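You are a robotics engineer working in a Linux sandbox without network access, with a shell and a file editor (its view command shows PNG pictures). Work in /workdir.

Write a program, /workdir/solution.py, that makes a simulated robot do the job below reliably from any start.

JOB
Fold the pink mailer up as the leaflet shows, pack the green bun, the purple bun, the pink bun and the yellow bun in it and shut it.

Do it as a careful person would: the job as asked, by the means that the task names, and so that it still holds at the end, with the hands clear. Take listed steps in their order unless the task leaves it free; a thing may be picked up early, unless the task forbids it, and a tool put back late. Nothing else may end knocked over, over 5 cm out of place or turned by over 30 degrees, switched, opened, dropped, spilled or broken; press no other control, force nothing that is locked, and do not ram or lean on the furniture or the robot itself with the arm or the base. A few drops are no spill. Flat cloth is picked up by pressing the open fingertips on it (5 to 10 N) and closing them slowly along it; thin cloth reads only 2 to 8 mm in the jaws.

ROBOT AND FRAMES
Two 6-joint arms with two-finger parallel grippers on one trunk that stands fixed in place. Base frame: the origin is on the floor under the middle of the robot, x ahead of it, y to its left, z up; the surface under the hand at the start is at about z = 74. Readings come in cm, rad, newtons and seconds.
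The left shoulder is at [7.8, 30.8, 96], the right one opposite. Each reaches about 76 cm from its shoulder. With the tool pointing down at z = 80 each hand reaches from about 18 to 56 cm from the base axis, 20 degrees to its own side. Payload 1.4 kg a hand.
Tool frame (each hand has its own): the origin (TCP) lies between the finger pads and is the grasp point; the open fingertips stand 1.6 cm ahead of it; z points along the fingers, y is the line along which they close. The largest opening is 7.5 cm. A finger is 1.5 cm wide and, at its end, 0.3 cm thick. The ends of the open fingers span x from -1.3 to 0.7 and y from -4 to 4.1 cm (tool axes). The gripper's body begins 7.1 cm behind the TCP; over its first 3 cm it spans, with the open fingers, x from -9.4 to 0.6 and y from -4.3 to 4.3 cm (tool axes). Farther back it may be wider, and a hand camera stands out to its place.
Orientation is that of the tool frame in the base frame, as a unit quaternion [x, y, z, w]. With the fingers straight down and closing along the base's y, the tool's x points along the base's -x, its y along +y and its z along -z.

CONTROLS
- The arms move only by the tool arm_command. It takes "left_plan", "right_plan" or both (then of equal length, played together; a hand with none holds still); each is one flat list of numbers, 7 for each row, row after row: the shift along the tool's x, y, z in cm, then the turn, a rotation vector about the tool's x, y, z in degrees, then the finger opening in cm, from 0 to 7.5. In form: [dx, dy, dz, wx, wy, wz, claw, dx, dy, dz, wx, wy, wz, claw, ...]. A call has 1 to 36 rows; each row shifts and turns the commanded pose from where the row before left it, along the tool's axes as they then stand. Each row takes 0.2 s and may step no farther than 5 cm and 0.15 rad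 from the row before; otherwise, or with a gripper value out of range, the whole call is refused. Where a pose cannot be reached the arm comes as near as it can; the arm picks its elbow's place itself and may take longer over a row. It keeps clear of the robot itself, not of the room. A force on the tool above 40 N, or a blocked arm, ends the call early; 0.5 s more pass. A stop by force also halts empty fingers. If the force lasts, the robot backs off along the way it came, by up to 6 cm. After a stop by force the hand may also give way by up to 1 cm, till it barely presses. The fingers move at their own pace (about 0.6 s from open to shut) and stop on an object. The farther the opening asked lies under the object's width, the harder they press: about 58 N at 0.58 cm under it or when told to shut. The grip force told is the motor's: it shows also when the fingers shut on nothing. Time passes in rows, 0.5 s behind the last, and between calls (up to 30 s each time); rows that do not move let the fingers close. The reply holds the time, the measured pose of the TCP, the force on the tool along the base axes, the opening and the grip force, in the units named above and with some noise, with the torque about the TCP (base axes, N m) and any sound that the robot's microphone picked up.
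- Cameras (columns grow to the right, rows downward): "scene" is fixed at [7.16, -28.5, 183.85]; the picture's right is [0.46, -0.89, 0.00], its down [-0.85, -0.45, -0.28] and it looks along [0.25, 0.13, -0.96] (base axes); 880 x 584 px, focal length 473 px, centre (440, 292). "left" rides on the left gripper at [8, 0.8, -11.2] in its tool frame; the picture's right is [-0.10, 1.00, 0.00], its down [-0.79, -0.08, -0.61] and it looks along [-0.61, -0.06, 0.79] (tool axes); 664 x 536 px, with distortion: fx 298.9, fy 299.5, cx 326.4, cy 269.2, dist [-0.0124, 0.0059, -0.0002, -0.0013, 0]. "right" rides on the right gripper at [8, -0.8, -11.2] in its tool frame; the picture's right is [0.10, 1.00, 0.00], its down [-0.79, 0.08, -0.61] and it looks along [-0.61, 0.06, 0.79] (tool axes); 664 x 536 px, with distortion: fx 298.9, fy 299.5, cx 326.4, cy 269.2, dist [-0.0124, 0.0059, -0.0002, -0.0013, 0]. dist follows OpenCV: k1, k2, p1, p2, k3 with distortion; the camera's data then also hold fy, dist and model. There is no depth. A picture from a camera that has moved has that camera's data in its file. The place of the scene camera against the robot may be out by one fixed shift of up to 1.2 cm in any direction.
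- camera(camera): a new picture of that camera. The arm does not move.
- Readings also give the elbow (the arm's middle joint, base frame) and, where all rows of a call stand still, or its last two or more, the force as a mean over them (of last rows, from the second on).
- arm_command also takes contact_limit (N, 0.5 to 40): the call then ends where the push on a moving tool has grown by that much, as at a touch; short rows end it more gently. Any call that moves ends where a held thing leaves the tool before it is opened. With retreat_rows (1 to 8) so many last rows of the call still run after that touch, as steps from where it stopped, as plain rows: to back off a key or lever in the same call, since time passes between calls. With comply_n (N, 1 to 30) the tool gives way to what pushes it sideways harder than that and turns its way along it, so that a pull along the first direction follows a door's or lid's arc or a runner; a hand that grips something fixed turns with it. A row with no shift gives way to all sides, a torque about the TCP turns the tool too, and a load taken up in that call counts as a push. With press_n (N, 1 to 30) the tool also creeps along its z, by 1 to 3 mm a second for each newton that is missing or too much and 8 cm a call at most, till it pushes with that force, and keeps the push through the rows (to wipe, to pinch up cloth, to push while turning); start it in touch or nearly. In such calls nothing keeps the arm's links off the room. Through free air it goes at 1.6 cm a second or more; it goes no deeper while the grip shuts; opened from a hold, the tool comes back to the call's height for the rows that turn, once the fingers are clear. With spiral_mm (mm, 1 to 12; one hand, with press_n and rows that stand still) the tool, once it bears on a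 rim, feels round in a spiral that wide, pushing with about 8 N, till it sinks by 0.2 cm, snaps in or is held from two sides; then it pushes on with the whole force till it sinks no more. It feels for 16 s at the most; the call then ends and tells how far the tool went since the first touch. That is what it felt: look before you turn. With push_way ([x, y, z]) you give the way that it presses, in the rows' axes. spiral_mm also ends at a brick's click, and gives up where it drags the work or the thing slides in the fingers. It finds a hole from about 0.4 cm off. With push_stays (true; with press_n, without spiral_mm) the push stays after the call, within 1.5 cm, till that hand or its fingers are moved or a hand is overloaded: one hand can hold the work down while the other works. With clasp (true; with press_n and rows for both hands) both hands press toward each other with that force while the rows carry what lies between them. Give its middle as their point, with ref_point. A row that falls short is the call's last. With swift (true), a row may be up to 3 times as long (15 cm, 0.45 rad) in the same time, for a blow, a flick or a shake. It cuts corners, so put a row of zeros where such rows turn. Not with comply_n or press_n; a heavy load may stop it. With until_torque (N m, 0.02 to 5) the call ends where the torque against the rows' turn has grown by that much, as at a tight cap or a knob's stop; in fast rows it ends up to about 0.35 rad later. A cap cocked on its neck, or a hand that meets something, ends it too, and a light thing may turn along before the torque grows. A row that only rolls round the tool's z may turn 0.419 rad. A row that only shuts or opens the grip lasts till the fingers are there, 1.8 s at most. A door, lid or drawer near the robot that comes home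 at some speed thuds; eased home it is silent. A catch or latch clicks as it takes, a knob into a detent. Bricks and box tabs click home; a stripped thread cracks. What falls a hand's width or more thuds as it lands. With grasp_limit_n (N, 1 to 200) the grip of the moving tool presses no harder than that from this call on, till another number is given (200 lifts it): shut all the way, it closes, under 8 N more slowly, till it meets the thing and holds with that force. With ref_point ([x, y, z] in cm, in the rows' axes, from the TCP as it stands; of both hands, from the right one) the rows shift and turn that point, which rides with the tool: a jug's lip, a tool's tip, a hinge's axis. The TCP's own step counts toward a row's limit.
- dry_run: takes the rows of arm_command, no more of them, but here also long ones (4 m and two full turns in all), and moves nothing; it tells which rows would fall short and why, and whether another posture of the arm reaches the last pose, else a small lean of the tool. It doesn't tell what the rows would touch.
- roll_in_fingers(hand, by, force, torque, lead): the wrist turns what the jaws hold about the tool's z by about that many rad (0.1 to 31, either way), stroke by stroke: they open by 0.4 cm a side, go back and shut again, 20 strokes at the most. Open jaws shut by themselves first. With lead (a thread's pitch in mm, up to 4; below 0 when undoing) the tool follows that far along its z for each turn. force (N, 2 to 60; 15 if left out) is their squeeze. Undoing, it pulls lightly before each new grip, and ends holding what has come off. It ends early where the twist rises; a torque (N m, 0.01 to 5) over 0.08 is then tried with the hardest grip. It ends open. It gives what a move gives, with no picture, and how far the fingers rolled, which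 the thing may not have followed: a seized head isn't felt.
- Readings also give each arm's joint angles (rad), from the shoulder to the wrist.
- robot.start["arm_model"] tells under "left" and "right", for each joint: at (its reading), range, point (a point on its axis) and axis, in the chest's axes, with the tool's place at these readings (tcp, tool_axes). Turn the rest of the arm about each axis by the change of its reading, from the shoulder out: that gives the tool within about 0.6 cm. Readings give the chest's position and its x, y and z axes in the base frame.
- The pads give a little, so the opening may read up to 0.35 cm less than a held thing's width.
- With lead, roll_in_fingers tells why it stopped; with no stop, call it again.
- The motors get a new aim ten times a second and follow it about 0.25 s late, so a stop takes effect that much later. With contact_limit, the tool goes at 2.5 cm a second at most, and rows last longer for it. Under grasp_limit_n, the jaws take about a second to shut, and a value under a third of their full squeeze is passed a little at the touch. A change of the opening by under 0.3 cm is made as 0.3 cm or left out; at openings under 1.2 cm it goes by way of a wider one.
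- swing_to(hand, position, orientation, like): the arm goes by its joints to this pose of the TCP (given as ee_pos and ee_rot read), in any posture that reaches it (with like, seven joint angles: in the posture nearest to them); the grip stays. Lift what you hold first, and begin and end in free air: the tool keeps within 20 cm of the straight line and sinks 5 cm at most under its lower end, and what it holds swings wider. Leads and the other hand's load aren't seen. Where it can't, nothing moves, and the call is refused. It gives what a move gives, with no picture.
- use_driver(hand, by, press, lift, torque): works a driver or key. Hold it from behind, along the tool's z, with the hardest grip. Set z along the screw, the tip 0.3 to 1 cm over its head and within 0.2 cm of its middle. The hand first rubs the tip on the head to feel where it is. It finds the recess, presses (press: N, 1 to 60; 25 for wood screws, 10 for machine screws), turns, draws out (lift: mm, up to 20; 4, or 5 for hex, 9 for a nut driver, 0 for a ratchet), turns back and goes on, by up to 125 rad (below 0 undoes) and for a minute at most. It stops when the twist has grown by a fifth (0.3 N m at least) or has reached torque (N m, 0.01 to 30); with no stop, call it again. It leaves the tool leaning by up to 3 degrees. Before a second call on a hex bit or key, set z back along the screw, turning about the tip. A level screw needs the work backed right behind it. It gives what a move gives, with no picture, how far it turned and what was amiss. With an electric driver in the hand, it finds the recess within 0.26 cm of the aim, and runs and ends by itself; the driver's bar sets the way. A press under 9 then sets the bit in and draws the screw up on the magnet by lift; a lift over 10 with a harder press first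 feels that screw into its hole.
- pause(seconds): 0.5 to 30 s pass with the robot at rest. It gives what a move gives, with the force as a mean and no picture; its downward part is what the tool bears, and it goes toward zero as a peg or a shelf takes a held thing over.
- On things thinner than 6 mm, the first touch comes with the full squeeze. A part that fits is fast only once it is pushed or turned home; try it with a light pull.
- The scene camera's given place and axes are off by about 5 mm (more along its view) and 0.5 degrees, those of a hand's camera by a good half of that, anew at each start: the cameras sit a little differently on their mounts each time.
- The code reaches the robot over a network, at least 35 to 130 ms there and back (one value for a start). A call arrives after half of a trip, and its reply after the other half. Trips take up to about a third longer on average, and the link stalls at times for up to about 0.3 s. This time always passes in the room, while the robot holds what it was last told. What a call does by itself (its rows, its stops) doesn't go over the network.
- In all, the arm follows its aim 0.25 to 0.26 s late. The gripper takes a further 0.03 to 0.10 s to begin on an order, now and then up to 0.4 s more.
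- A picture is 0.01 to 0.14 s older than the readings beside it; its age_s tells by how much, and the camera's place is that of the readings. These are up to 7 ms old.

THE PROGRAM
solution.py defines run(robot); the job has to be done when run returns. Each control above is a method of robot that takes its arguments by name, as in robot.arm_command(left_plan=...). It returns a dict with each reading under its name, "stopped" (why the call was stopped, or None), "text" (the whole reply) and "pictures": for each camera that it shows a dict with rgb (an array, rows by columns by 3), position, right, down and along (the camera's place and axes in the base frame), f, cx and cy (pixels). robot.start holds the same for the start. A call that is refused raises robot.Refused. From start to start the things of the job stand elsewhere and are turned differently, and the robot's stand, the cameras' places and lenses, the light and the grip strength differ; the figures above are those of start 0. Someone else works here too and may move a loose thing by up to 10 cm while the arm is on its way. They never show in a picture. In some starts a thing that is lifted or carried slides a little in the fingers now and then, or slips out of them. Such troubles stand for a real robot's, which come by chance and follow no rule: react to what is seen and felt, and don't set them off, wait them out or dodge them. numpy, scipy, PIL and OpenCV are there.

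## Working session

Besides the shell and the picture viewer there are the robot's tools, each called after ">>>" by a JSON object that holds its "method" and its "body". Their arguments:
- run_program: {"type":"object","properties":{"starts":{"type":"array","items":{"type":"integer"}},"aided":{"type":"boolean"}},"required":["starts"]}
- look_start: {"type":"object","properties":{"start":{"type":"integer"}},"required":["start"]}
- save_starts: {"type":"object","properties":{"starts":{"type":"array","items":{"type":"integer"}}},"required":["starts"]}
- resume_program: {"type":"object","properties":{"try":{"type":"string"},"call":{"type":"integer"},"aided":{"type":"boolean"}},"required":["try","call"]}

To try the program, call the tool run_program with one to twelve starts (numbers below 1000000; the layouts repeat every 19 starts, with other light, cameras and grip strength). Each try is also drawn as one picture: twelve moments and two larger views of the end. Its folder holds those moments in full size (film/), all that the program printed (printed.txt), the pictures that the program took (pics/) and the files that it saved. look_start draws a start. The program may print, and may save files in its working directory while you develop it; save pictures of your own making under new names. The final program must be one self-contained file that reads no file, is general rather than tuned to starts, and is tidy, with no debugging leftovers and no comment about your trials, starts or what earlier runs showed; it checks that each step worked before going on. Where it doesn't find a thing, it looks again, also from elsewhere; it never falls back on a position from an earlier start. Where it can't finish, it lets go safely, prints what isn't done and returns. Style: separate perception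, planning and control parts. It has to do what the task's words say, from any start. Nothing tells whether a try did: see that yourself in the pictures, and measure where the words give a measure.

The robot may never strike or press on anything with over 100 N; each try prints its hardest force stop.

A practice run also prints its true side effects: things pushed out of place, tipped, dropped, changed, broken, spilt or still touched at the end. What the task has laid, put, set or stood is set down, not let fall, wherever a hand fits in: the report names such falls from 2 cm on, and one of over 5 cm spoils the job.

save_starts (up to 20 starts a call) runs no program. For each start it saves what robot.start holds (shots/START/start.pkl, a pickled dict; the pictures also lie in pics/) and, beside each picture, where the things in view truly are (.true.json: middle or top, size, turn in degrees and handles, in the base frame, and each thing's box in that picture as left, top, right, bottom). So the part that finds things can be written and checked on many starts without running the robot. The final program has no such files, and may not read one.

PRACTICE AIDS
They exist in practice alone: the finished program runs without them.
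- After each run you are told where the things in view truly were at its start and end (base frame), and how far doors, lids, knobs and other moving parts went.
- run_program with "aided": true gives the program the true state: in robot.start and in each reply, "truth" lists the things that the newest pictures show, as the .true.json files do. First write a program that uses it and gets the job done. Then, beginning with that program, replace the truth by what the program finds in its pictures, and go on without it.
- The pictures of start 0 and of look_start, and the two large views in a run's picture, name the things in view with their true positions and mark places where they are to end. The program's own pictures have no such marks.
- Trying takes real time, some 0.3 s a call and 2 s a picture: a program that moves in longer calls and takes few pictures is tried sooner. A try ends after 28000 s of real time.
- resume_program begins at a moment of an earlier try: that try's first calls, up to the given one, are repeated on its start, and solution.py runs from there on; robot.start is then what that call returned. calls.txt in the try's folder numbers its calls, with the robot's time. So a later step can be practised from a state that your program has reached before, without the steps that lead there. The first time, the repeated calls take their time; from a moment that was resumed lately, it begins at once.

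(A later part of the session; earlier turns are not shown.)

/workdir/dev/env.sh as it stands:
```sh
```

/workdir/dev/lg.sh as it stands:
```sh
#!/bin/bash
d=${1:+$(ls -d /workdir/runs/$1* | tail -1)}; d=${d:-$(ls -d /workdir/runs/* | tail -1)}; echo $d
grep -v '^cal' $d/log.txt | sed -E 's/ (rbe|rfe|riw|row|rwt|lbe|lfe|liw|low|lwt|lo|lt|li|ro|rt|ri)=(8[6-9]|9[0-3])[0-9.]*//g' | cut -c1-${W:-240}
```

```bash
W=190 /workdir/dev/lg.sh | sed 's/np.float64//g'
```

```text
/workdir/runs/054_start10
t656 #421 see lrs 34.36 2.77 -6.2 moved [-0.04  0.04  0.05] share 0.64/757 f=93 b=89 t=51 | (36.0 2.6 -6) fw=89.1 rlw=1.2 tf=47.4
[(10, -0.8723119234163361), (30, 0.16610015715183302), (45, 0.795521418223573)]
t660 #423 see r 34.68 3.00 -7.3 moved [ 0.29  0.26 -1.14] share 0.45/87 f=88 b=89 t=49 | (36.0 2.6 -6) bw=89.0 fw=89.1 l=-1.6 rlw=1.2 tf=47.4
t664 #426 pinch 0.27 r p -5.1 -7.6 5.2 e 0.18 0.08 0.14 r -0.1 0.4 0.3 F -1 -1 0 | (36.1 2.5 -7) bw=89.2 fw=89.3 l=-1.4 rlw=1.2 tf=47.4
t665 #427 led w 0.27 r p -5.2 -7.5 5.2 e 0.14 0.15 0.15 r -0.1 0.8 0.4 F 1 -0 -1 | (36.1 2.5 -7) bw=89.2 fw=89.3 l=-1.4 rlw=1.2 tf=47.4
stand [34.68  3.   -7.29] [31.68  5.    4.71] 1.16
t667 #428 led w 0.27 r p -5.0 -7.7 5.3 e 0.32 -0.10 0.12 r -0.3 0.7 -1.0 F -1 -1 -1 | (33.6 4.1 4) bw=89.2 fw=89.3 l=-1.4 rlw=1.2 tf=47.4
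t668 #429 led w 0.27 r p -4.9 -7.4 5.1 e 0.42 0.22 0.52 r 0.4 1.1 -0.4 F -2 -6 12 | (33.7 4.5 4) bw=89.2 fw=89.4 l=-1.4 rlw=1.2 tf=47.4
t671 #431 see l 32.27 4.47 3.8 moved [ 0.54 -0.57 -0.87] share 0.70/130 f=88 b=90 t=48 | (33.7 4.5 4) bw=89.3 fw=89.4 rlw=1.2
t676 #432 ear pushed l p 4.5 11.8 12.3 e 2.50 2.59 -0.54 r 5.8 -3.8 8.1 F 3 19 4 | (34.1 4.0 1) fw=89.8 llw=63.5
t678 #436 ear insisted l p 4.4 11.6 12.4 e 3.46 3.44 -0.55 r 7.3 -5.0 11.3 F 4 17 2 | (34.2 3.9 0 tilt1) fw=90.9 llw=68.9
t687 #439 see l 31.37 5.34 7.6 moved [-0.84  0.93  3.72] share 0.48/157 f=89 b=93 l=3 t=49 lw=34 rw=-3 | (32.6 5.2 8) bw=91.1 fw=89.7 llw=38.7 l=2.2 rlw=1.1
best pose left 1 1.49
stand [36  0  5] [33.  6. -7.] 1.50
t692 #441 led w 0.27 r p -5.2 -7.2 5.4 e -0.02 0.39 0.22 r 0.4 0.9 1.7 F -1 0 1 | (33.9 6.1 -4 tilt1) bw=90.9 fw=90.5 l=2.0 rlw=1.1 tf=47.4
t693 #442 led w 0.27 r p -5.4 -7.2 5.4 e -0.17 0.45 0.29 r 0.4 0.9 1.7 F -0 -0 -0 | (33.9 6.1 -5 tilt1) bw=90.8 fw=90.5 l=2.0 rlw=1.1 tf=47.4
best pose right 0 1.50
t699 #447 see lrs 32.35 6.35 -4.5 moved [-0.69  0.27  2.47] share 0.61/726 f=94 b=91 t=50 lw=38 | (33.9 6.1 -4) llw=38.6 l=2.0 rlw=1.1 tf=47.4
[(10, -1.4981395751536777), (30, -1.1084345772356752), (45, 0.750875561371533)]
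t703 #449 see l 32.49 6.32 -4.4 moved [ 0.14 -0.02  0.17] share 0.51/104 f=92 b=89 l=3 t=50 lw=33 | (33.9 6.1 -4) bw=90.8 fw=90.5 llw=38.6 l=2.0 rlw=1.1 tf=47.4
t706 #451 pinch 0.24 l p -5.1 7.5 4.8 e -0.13 -0.10 -0.24 r -1.0 -0.2 -0.5 F -1 0 1 | (33.9 6.1 -5) bw=90.7 fw=91.2 llw=38.6 l=1.7 tf=47.4
t707 #452 led w 0.24 l p -5.4 7.6 4.9 e -0.13 -0.03 -0.24 r -1.1 0.3 -0.3 F -0 -1 3 | (33.8 6.2 -5 tilt1) bw=90.7 fw=89.5 llw=38.6 l=1.7 tf=47.4
stand [32.49 -6.32  4.35] [ 38.49 -14.32  -1.65] 1.35
t709 #453 led w 0.24 l p -5.6 7.5 5.0 e -0.34 -0.10 -0.24 r -0.8 0.9 0.0 F -2 -1 -1 | (39.4 14.0 1) bw=90.7 fw=89.2 llw=38.6 l=1.7 tf=47.4
t710 #454 led w 0.24 l p -5.6 7.4 4.8 e -0.32 -0.26 0.21 r -1.8 1.4 0.2 F -3 1 11 | (39.5 13.9 1) bw=90.7 fw=89.7 llw=38.6 l=1.7 tf=47.4
t713 #456 see r 38.14 14.21 1.5 moved [-0.35 -0.1  -0.12] share 0.61/113 f=88 b=91 t=48 lw=34 | (39.5 13.9 1) bw=90.7 fw=89.7 llw=38.6 rlw=1.1
t718 #457 ear pushed r p 0.7 -9.8 12.2 e -0.74 -0.59 -0.37 r -1.3 1.5 0.6 F -2 -2 0 | (39.5 13.9 1) fw=89.6 rlw=134.1
t719 #460 ear insisted r p 1.4 -9.2 12.6 e -0.62 -0.49 -0.10 r -0.9 1.2 0.7 F -0 -0 -1 | (39.5 13.9 2) fw=89.6 rlw=142.8
t728 #463 see r 38.13 14.06 1.7 moved [-0.01 -0.15  0.17] share 0.63/172 f=90 b=89 t=48 lw=37 rw=83 | (39.5 13.9 2) bw=89.6 fw=89.6 llw=38.6 rlw=82.8
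best pose right 0 1.50
stand [36  0  5] [33.  6. -7.] 1.50
t735 #465 led w 0.24 l p -5.2 7.8 5.3 e -0.04 0.13 0.06 r -1.1 0.1 -0.1 F -0 1 1 | (34.6 -5.7 7 tilt1) bw=89.7 fw=90.0 llw=38.6 tf=47.3
t736 #466 led w 0.24 l p -5.2 7.6 5.2 e -0.08 -0.04 0.13 r -1.1 0.1 -0.2 F 0 2 0 | (34.6 -5.9 7 tilt1) bw=89.7 fw=90.0 llw=38.6 tf=47.3
best pose left 0 1.50
t741 #471 see lrs 33.13 -5.73 6.8 moved [ 0.16  0.25 -0.19] share 0.62/615 f=91 b=89 t=53 lw=39 rw=82 | (34.6 -5.9 7) bw=89.7 fw=90.0 llw=38.5 rlw=82.7 tf=47.3
== checkpoint ready call 471 t 741.70 (34.6 -5.9 7) bw=89.7 fw=90.0 llw=38.5 rlw=82.7 tf=47.3
t744 #473 see r 33.45 -5.52 6.7 moved [ 0.35  0.17 -0.12] share 0.60/95 f=87 b=90 t=51 lw=39 rw=82 | (34.6 -5.9 7) bw=89.7 fw=90.0 llw=38.5 rlw=82.7 tf=47.3
t746 #475 behind w 7.5 r p 2.0 -0.4 15.6 e -0.34 -0.11 0.09 r 0.1 1.0 0.3 F -1 0 0 | (34.6 -5.9 7) bw=89.7 fw=90.0 llw=38.5 rlw=82.7 tf=47.3
t748 #477 lid 18 w 7.5 r p -1.3 -0.5 15.5 e 0.03 -0.23 0.09 r -0.4 -0.5 0.4 F 2 1 1 | (33.0 -6.2 7) bw=91.0 fw=90.0 llw=38.5 l=4.1 rlw=82.7 tf=47.3
t749 #479 lid 30 w 7.5 r p -2.7 -0.6 14.9 e 0.15 -0.26 0.14 r -0.4 -0.9 0.3 F 1 1 1 | (31.7 -6.4 7) bw=91.2 fw=90.0 llw=38.5 l=4.4 rlw=82.7 tf=47.3
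t750 #481 lid 42 w 7.5 r p -3.9 -0.5 14.2 e 0.21 -0.16 0.32 r -0.3 -1.0 0.6 F 2 0 1 | (30.4 -6.5 6) bw=91.2 fw=90.0 llw=38.5 l=4.1 rlw=82.7 tf=47.3
t751 #483 lid 55 w 7.5 r p -4.8 -0.5 13.1 e 0.35 -0.20 0.44 r -0.1 -1.7 0.7 F 1 -1 3 | (29.5 -6.6 3) bw=91.2 fw=90.0 llw=38.5 l=5.5 rlw=82.6 tf=52.6
t753 #485 touch w 5.0 r p -3.5 -0.4 13.1 e 0.09 -0.09 0.11 r 0.3 -0.7 0.1 F -1 -3 4 | (28.0 -6.4 1 tilt1) bw=90.0 fw=90.0 llw=38.4 l=-4.1 rlw=82.6 tf=60.4
t754 #487 53 70 w 4.8 r p -3.8 -0.3 12.7 e -0.34 -0.01 0.15 r 0.4 0.5 -1.1 F -0 1 7 | (28.0 -6.4 1) bw=89.9 fw=90.0 llw=38.4 l=1.0 rlw=82.6 tf=65.3
t756 #489 51 95 w 4.5 r p -3.5 -0.1 12.2 e -0.36 0.19 0.06 r 1.2 0.9 -0.2 F 1 -1 2 | (28.7 -6.4 5) bw=90.9 fw=90.0 llw=38.4 l=6.9 rlw=82.6 tf=71.6
t757 #491 50 116 w 4.5 r p -3.0 -0.2 12.0 e -0.19 0.13 0.14 r 1.1 0.2 -0.1 F 0 2 2 | (28.8 -6.5 5) bw=91.2 fw=90.0 llw=38.4 l=9.9 rlw=82.6 tf=83.1
t758 #493 57 118 w 4.5 r p -3.1 -0.1 11.7 e 0.37 0.15 0.96 r 0.9 -2.0 -0.4 F -1 -0 8 | (28.6 -6.4 4) bw=91.2 fw=90.0 llw=38.4 l=13.9 rlw=82.6 tf=90.4
t759 #495 64 116 w 4.4 r p -3.1 -0.1 11.6 e 0.87 0.16 1.85 r 0.8 -4.4 -1.0 F -3 1 13 | (28.6 -6.3 4) bw=91.2 fw=90.0 llw=38.4 l=17.4 rlw=82.6 tf=95.1
t762 #497 open w 5.5 r p -4.9 -0.2 10.8 e 0.02 0.09 0.32 r 0.6 -1.0 -0.4 F -1 -1 3 | (28.5 -6.3 4) bw=91.2 fw=90.0 llw=38.4 l=12.2 rlw=82.6 tf=77.0
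t763 #499 lid 75 w 5.5 r p -4.8 -0.3 10.1 e 0.46 0.03 0.47 r 0.4 -2.0 0.0 F -1 -0 6 | (28.5 -6.3 4) bw=91.2 fw=90.0 llw=38.4 l=11.2 rlw=82.6 tf=83.3
t764 #501 lid 85 w 5.5 r p -4.7 -0.4 9.3 e 0.79 -0.06 0.98 r -0.5 -3.0 0.2 F -2 2 16 | (28.5 -6.3 4) bw=91.2 fw=90.0 llw=38.4 l=12.4 rlw=82.6 tf=89.9
t765 #503 lid 90 w 5.5 r p -4.6 -0.5 9.0 e 0.92 -0.19 1.36 r -0.9 -3.6 0.1 F -5 1 26 | (28.5 -6.3 4 tilt1) bw=90.4 fw=90.0 l=15.0 rlw=82.6 tf=90.1
t766 #505 lid 93 w 5.5 r p -4.6 -0.6 8.8 e 0.92 -0.33 1.51 r -1.2 -3.8 0.1 F -4 1 26 | (28.6 -6.3 4 tilt2) bw=90.2 fw=90.0 l=16.8 rlw=82.6 tf=90.1
best pose right 0 1.50
t798 #512 see lrs 27.09 -12.23 -7.5 moved [ -7.1   -5.92 -14.21] share 0.30/660 f=92 b=92 l=83 t=88 lw=39 rw=82 | (28.5 -12.6 -8) bw=89.3 fw=90.0 llw=38.2 l=3.9 rlw=82.4 tf=41.7
Traceback (most recent call last):
  File "solution.py", line 2027, in run
    try: f(robot)
         ~^^^^^^^
  File "solution.py", line 2087, in run
    rig.wait(8); rig.nudge(h,(0,0,6),holding=False); job.mailer=m.folded({'lid':90,'tuck':90}); job.stand_by(h); rig.wait(20); job.observe([*HANDS,'scene']); show(job,h,'end')
                                                                                                                               ~~~~~~~~~~~^^^^^^^^^^^^^^^^^^
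  File "solution.py", line 1616, in observe
    raise Setback("the mailer was not made out")
solmod.Setback: the mailer was not made out
```

```bash
cd /workdir/dev; ls; wc -l src/*; cat env.sh build.sh lg.sh
```

```text
__pycache__
build.sh
cal1.py
cal2.py
cal3.py
cal4.py
devtail.py
e1.py
e10.py
e2.py
e3.py
e4.py
e5.py
e6.py
e7.py
e8.py
e9.py
env.sh
ex1.py
ex2.py
ex3.py
ex4.py
fake.py
fit2_011_start10.pkl
fit2_011_start13.pkl
fit_011_start10.pkl
fit_011_start13.pkl
flat.py
fz.py
kin.py
layouts.pkl
lg.sh
mont.py
sol.py
src
util.py
vis.py
x1.py
x_pack.py
xlib.py
  115 src/00_geometry.py
  120 src/10_arm.py
  140 src/20_mailer.py
  176 src/30_vision.py
  198 src/32_track.py
   51 src/33_things.py
   83 src/34_buns.py
  168 src/35_room.py
  231 src/37_plan.py
   66 src/38_planbuns.py
  153 src/40_control.py
  179 src/50_hands.py
  224 src/60_fold.py
   69 src/70_pack.py
    4 src/80_job.py
 1977 total
#!/bin/bash
# usage: build.sh exp.py  -> dev solution with an experiment tail
cd /workdir/dev; cat src/[0-8]*.py devtail.py $1 > /workdir/solution.py; cat src/[0-8]*.py devtail.py > /workdir/dev/sol.py; python3 -m py_compile /workdir/solution.py
#!/bin/bash
d=${1:+$(ls -d /workdir/runs/$1* | tail -1)}; d=${d:-$(ls -d /workdir/runs/* | tail -1)}; echo $d
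grep -v '^cal' $d/log.txt | sed -E 's/ (rbe|rfe|riw|row|rwt|lbe|lfe|liw|low|lwt|lo|lt|li|ro|rt|ri)=(8[6-9]|9[0-3])[0-9.]*//g' | cut -c1-${W:-240}
```

```bash
cd /workdir/dev/src; cat 00_geometry.py 10_arm.py 20_mailer.py
```

```text
"""Fold a roll-end mailer, pack four buns in it and shut it (cm, degrees unless said)."""
import itertools
import re

import cv2
import numpy as np
from scipy.ndimage import map_coordinates
from scipy.optimize import least_squares
from scipy.sparse.csgraph import dijkstra
from scipy.spatial import ConvexHull, cKDTree
from scipy.spatial.transform import Rotation

HANDS = ("left", "right")
SIDE = {"left": 1, "right": -1}
OTHER = {"left": "right", "right": "left"}
TABLE = 74.0


class Unfinished(Exception):
    """The job cannot be brought to its end."""


class Setback(Exception):
    """A move went wrong; its step may be tried again."""


# ======================================================================== geometry

def sind(a):
    return np.sin(np.radians(a))


def cosd(a):
    return np.cos(np.radians(a))


def unit(v):
    v = np.asarray(v, float)
    return v / np.linalg.norm(v)


def shift(x, y, z):
    m = np.eye(4)
    m[:3, 3] = x, y, z
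    return m


def spin(axis, rad):
    """Turn about the x (0), y (1) or z (2) axis."""
    m = np.eye(4)
    j, k = (axis + 1) % 3, (axis + 2) % 3
    m[j, j] = m[k, k] = np.cos(rad)
    m[k, j] = np.sin(rad)
    m[j, k] = -m[k, j]
    return m


def turn(axis, degrees):
    return spin("xyz".index(axis), np.radians(degrees))


def twist(x):
    """Pose from a shift and a rotation vector in degrees."""
    m = shift(*x[:3])
    m[:3, :3] = cv2.Rodrigues(np.radians(np.asarray(x[3:6], float)))[0]
    return m


def untwist(m):
    return np.r_[m[:3, 3], Rotation.from_matrix(m[:3, :3]).as_rotvec(degrees=True)]


def inverse(m):
    out = np.eye(4)
    out[:3, :3] = m[:3, :3].T
    out[:3, 3] = -m[:3, :3].T @ m[:3, 3]
    return out


def apply(m, points):
    return np.asarray(points, float) @ m[:3, :3].T + m[:3, 3]


def aim(z, x):
    """Orientation with its z along z and its x as near to x as can be."""
    z = unit(z)
    x = unit(np.asarray(x, float) - z * np.dot(x, z))
    m = np.eye(4)
    m[:3, :3] = np.stack([x, np.cross(z, x), z], 1)
    return m


def place(point, attitude, spot=(0, 0, 0)):
    """Tool pose that brings the tool's own point `spot` to `point`."""
    return shift(*point) @ attitude @ shift(*(-np.asarray(spot, float)))


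def blend(a, b, s):
    m = a @ twist(np.r_[0, 0, 0, untwist(inverse(a) @ b)[3:] * s])
    m[:3, 3] = a[:3, 3] * (1 - s) + b[:3, 3] * s
    return m


def block(xs, ys, zs):
    return np.array([(x, y, z) for x in xs for y in ys for z in zs], float)


def on_table(x, y, yaw):
    return shift(x, y, TABLE) @ turn("z", yaw)


def yaw_of(m):
    return np.degrees(np.arctan2(m[1, 0], m[0, 0]))


# ======================================================================== model of the arm

JOINT_LOW = np.array([-2.583, -1.536, 0.55, -1.536, 0.035, -2.059])
JOINT_HIGH = np.array([3.019, 2.059, 3.054, 1.536, 3.107, 2.059])
WRIST_TO_TCP = (4.4, 0.0, 16.63)
TIP = 1.6


def arm_foot(hand):
    return shift(6, 30 * SIDE[hand], 96)


def arm_frames(hand, q):
    """Frames of the six joints and of the tool."""
    s = SIDE[hand]
    frames = [arm_foot(hand) @ spin(2, -s * q[0])]
    for offset, axis, angle in (((2, 0, 0), 1, q[1]), ((0, 0, 26.4), 1, q[2]), ((-6, 0, 24.5), 1, q[3]),
                                ((0, 0, 7.4), 0, s * (np.pi / 2 - q[4])), ((0, 0, 0), 2, -s * q[5])):
        frames.append(frames[-1] @ shift(*offset) @ spin(axis, angle))
    return frames + [frames[-1] @ shift(*WRIST_TO_TCP)]


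def arm_joints(hand, pose):
    """Joint angles for a tool pose, or None if it is too far."""
    s = SIDE[hand]
    wrist = pose[:3, 3] - pose[:3, :3] @ WRIST_TO_TCP - arm_foot(hand)[:3, 3]
    heading = np.arctan2(wrist[1], wrist[0])
    local = spin(2, -heading)[:3, :3] @ pose[:3, :3]
    pitch = np.arctan2(local[0, 2], local[2, 2]) % (2 * np.pi)
    swing = -np.arcsin(np.clip(local[1, 2], -1, 1))
    rest = (spin(1, pitch) @ spin(0, swing))[:3, :3].T @ local
    out = np.hypot(wrist[0], wrist[1]) - 2 - 7.4 * np.sin(pitch)
    up = wrist[2] - 7.4 * np.cos(pitch)
    upper, fore, crank = 26.4, np.hypot(6, 24.5), np.arctan2(6, 24.5)
    cosine = (out * out + up * up - upper ** 2 - fore ** 2) / (2 * upper * fore)
    if abs(cosine) > 1:
        return None
    bend = np.arccos(cosine)
    lift = np.arctan2(out, up) - np.arctan2(fore * np.sin(bend), upper + fore * np.cos(bend))
    return np.array([-s * heading, lift, bend + crank, pitch - lift - bend - crank,
                     np.pi / 2 - s * swing, -s * np.arctan2(rest[1, 0], rest[0, 0])])


def wrist_load(hand, q):
    """Torque (N m) of the hand's weight on the two tilting joints of the wrist."""
    f = arm_frames(hand, q)
    centre = apply(f[5], (0, 0, 6))
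    return np.array([np.cross(centre - f[i][:3, 3], (0, 0, -0.11)) @ axis
                     for i, axis in ((3, f[3][:3, 1]), (4, -SIDE[hand] * f[4][:3, 0]))])


class Calibration:
    """Relates the pose that an arm reads to the pose that its tool and camera truly have.

    Unknowns: six joint offsets, the arm's foot (6), the camera's mount (6), the wrist's sag (2).
    """
    MEAN = np.r_[np.zeros(18), 0.5, 0.5]
    SPREAD = np.r_[0.3, 0.6, 0.6, 4, 3, 3, 2, 1, 1, 0.3, 0.7, 0.3, 0.35, 0.35, 0.35, 0.25, 0.25, 0.25, 0.2, 0.2]

    def __init__(self, hand, mount):
        self.hand = hand
        self.nominal_mount = mount
        self.x = self.MEAN.copy()
        self.views = []
        self.fingertips = None

    def _joint_error(self, q, x):
        error = x[:6].copy()
        error[3:5] += x[18:20] * wrist_load(self.hand, q)
        return np.radians(error)

    def _foot(self, x):
        foot = arm_foot(self.hand)
        return foot @ twist(x[6:12]) @ inverse(foot)

    def mount(self, x=None):
        x = self.x if x is None else x
        return shift(*x[12:15]) @ self.nominal_mount @ twist(np.r_[0, 0, 0, x[15:18]])

    def _tool(self, q, x):
        return self._foot(x) @ arm_frames(self.hand, q + self._joint_error(q, x))[-1]

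    def frames(self, q):
        """The true frames of the joints and the tool at these readings."""
        return self._foot(self.x) @ np.array(arm_frames(self.hand, q + self._joint_error(q, self.x)))

    def true(self, read):
        q = arm_joints(self.hand, read)
        return read if q is None else self._tool(q, self.x)

    def joints_for(self, pose):
        """The joint readings at which the tool truly has this pose."""
        q = arm_joints(self.hand, inverse(self._foot(self.x)) @ pose)
        return None if q is None else q - self._joint_error(q - np.radians(self.x[:6]), self.x)

    def read_for(self, pose):
        q = self.joints_for(pose)
        return pose if q is None else arm_frames(self.hand, q)[-1]

    def add(self, read, camera, covariance):
        """Take in a camera pose found in a picture, with its covariance in the camera's axes."""
        floor = np.diag([0.04, 0.04, 0.04, 0.08, 0.08, 0.08]) ** 2
        weight = np.linalg.cholesky(np.linalg.inv(covariance + floor)).T
        self.views.append((arm_joints(self.hand, read), inverse(camera), weight))
        self.solve()

    def solve(self):
        def residual(x):
            mount = self.mount(x)
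            parts = [w @ untwist(found @ self._tool(q, x) @ mount) for q, found, w in self.views]
            if self.fingertips is not None:
                tips, seen = self.fingertips
                local = apply(inverse(mount), tips)
                parts.append((local[:, :2] / local[:, 2:] - seen).ravel() / 0.003)
            return np.concatenate(parts + [(x - self.MEAN) / self.SPREAD])

        self.x = least_squares(residual, self.x, loss="soft_l1", f_scale=2.0, x_scale=self.SPREAD,
                               ftol=1e-4, max_nfev=20).x


# ======================================================================== model of the mailer
# The mailer's frame: origin on the table under the base's middle, x toward the lid, y to the left.

CARD = 0.3
HALF_DEPTH = 5.15
HALF_LENGTH = 12.84
WALL = 6.28
HALF_OUTLINE = np.array([
    (27.05, 0), (27.05, 9.23), (26.86, 10.0), (26.42, 10.63), (25.76, 11.06), (25.01, 11.25), (21.41, 11.25),
    (21.41, 11.75), (20.74, 11.76), (18.85, 17.1), (15.9, 17.1), (14.19, 15.87), (12.77, 14.44), (11.97, 13.07),
    (11.69, 11.8), (11.44, 11.8), (11.44, 12.55), (11.23, 12.55), (11.08, 14.77), (9.64, 17.25), (5.88, 17.25),
    (5.48, 16.87), (5.47, 12.55), (5.28, 12.55), (5.3, 19.19), (4.88, 19.19), (4.88, 19.82), (4.58, 25.94),
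    (1.06, 25.94), (0.85, 26.2), (-0.85, 26.2), (-1.06, 25.94), (-4.58, 25.94), (-4.88, 19.82), (-4.88, 19.19),
    (-5.3, 19.19), (-5.28, 12.55), (-5.47, 12.55), (-5.48, 16.87), (-5.88, 17.25), (-9.64, 17.25),
    (-11.08, 14.77), (-11.23, 12.55), (-11.42, 12.55), (-11.42, 1.09), (-10.95, 0.99), (-10.65, 0.76),
    (-10.43, 0.45), (-10.33, 0)])
OUTLINE = np.vstack([HALF_OUTLINE, HALF_OUTLINE[-2:0:-1] * (1, -1)])
SLOTS = [np.array([(-1.08, 11.98), (1.08, 11.98), (1.08, 12.42), (-1.08, 12.42)]) * (1, s) for s in (1, -1)]


class FlatBlank:
    """Signed distance (below 0 inside) to the outline of the flat blank."""
    DOTS, ORIGIN = 20, np.array([30.0, 40.0])

    def __init__(self):
        solid = np.zeros((80 * self.DOTS, 80 * self.DOTS), np.uint8)
        for polygon, value in [(OUTLINE, 1)] + [(slot, 0) for slot in SLOTS]:
            corners = np.round((polygon + self.ORIGIN)[:, ::-1] * self.DOTS * 16).astype(np.int32)
            cv2.fillPoly(solid, [corners], value, shift=4)
        inside, outside = (cv2.distanceTransform(m, cv2.DIST_L2, cv2.DIST_MASK_PRECISE) for m in (solid, 1 - solid))
        self.field = np.where(solid, 1 - inside, outside) / self.DOTS

    def distance(self, points):
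        cells = (np.asarray(points)[..., :2] + self.ORIGIN) * self.DOTS
        return map_coordinates(self.field, [cells[..., 0], cells[..., 1]], order=1, mode="nearest")


BLANK = FlatBlank()


def _panels():
    """Each panel's outline, and its hinge: parent, the way it lies out when flat, how far out its crease is."""
    def whole(half):
        return np.vstack([half, np.array(half)[::-1] * (1, -1)])

    rim = HALF_OUTLINE
    shapes = {"base": whole([(5.15, HALF_LENGTH), (-5.15, HALF_LENGTH)]),
              "front": whole([(-5.15, 12.5), (-11.42, 12.5), *rim[-5:-1]]),
              "back": whole([(11.43, 12.5), (5.15, 12.5)]),
              "lid": whole([(21.41, 11.7), (11.43, 11.7)]),
              "tuck": whole(rim[1:7])}
    hinges = {"front": ("base", (-1, 0), HALF_DEPTH), "back": ("base", (1, 0), HALF_DEPTH),
              "lid": ("back", (1, 0), 11.43), "tuck": ("lid", (1, 0), 21.41)}
    for side, s in SIDE.items():
        for name, parent, far, shape in (
                ("front ear", "front", 12.5, rim[17:23] * (-1, 1)), ("back ear", "back", 12.5, rim[17:23]),
                ("wing", "lid", 11.7, rim[8:15]),
                ("outer", "base", HALF_LENGTH, [(5.3, HALF_LENGTH), (5.3, 19.14), (-5.3, 19.14), (-5.3, HALF_LENGTH)]),
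                ("top", side + " outer", 19.14, [(4.88, 19.14), (4.88, 19.8), (-4.88, 19.8), (-4.88, 19.14)]),
                ("inner", side + " top", 19.8, rim[26:34])):
            shapes[side + " " + name] = np.array(shape) * (1, s)
            hinges[side + " " + name] = (parent, (0, s), far)
    return shapes, hinges


SHAPES, HINGES = _panels()


def along_rim(polygon, spacing):
    """Evenly spread points on a polygon's sides, with the direction of the side at each."""
    points, ways = [], []
    for a, b in zip(polygon, np.roll(polygon, -1, axis=0)):
        count = max(1, int(round(np.linalg.norm(b - a) / spacing)))
        points += [a + (b - a) * (i + 0.5) / count for i in range(count)]
        ways += [unit(b - a)] * count
    return np.array(points), np.array(ways)


def _dots(polygon):
    low, high = polygon.min(0), polygon.max(0)
    grid = [(x, y) for x in np.arange(low[0] + 0.6, high[0], 1.2) for y in np.arange(low[1] + 0.6, high[1], 1.2)
            if cv2.pointPolygonTest(polygon.astype(np.float32), (x, y), False) > 0]
    flat = np.vstack([polygon, along_rim(polygon, 0.7)[0], np.reshape(grid, (-1, 2))])
    return np.c_[flat, np.full(len(flat), CARD / 2)]


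DOTS = {name: _dots(polygon) for name, polygon in SHAPES.items()}


def crease(name, angle):
    """How a panel is moved against its parent when it is folded by this angle."""
    _, (x, y), far = HINGES[name]
    centre = np.array([x * far, y * far, CARD / 2])
    m = spin(0, np.radians(y * angle)) if y else spin(1, np.radians(-x * angle))
    m[:3, 3] = centre - m[:3, :3] @ centre
    return m


def lineage(name):
    """A panel and all those by which it hangs on the base."""
    return [name] + (lineage(HINGES[name][0]) if name in HINGES else [])


class Mailer:
    """Where the mailer stands and how far each crease is folded. The base's angle is its tilt about the back crease."""

    def __init__(self, pose, angles=None):
        self.pose = pose
        self.angles = dict(dict.fromkeys(SHAPES, 0.0), **(angles or {}))
        self._frames = {"base": pose @ shift(HALF_DEPTH, 0, 0) @ turn("y", self.angles["base"]) @ shift(-HALF_DEPTH, 0, 0)}

    def folded(self, changes):
        return Mailer(self.pose, dict(self.angles, **changes))

    def moved(self, pose):
        return Mailer(pose, self.angles)

    def locked(self):
        """The panels of the ends that are rolled over."""
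        return [name for name in SHAPES for side in HANDS if name.startswith(side) and not name.endswith("wing")
                and self.angles[side + " top"] + self.angles[side + " inner"] > 170]

    def frame(self, name):
        """Takes a panel's points from the flat blank to the base frame."""
        if name not in self._frames:
            self._frames[name] = self.frame(HINGES[name][0]) @ crease(name, self.angles[name])
        return self._frames[name]

    def frames(self):
        return np.array([self.frame(name) for name in SHAPES])

    def dots(self, without=()):
        """Points all over the card."""
        return np.vstack([apply(self.frame(name), DOTS[name]) for name in SHAPES if name not in without])


BUN, BUN_HEIGHT = 4.8, 4.0
BUN_DOTS = block(np.linspace(-BUN / 2, BUN / 2, 5), np.linspace(-BUN / 2, BUN / 2, 5), np.linspace(0.3, BUN_HEIGHT, 4))
```

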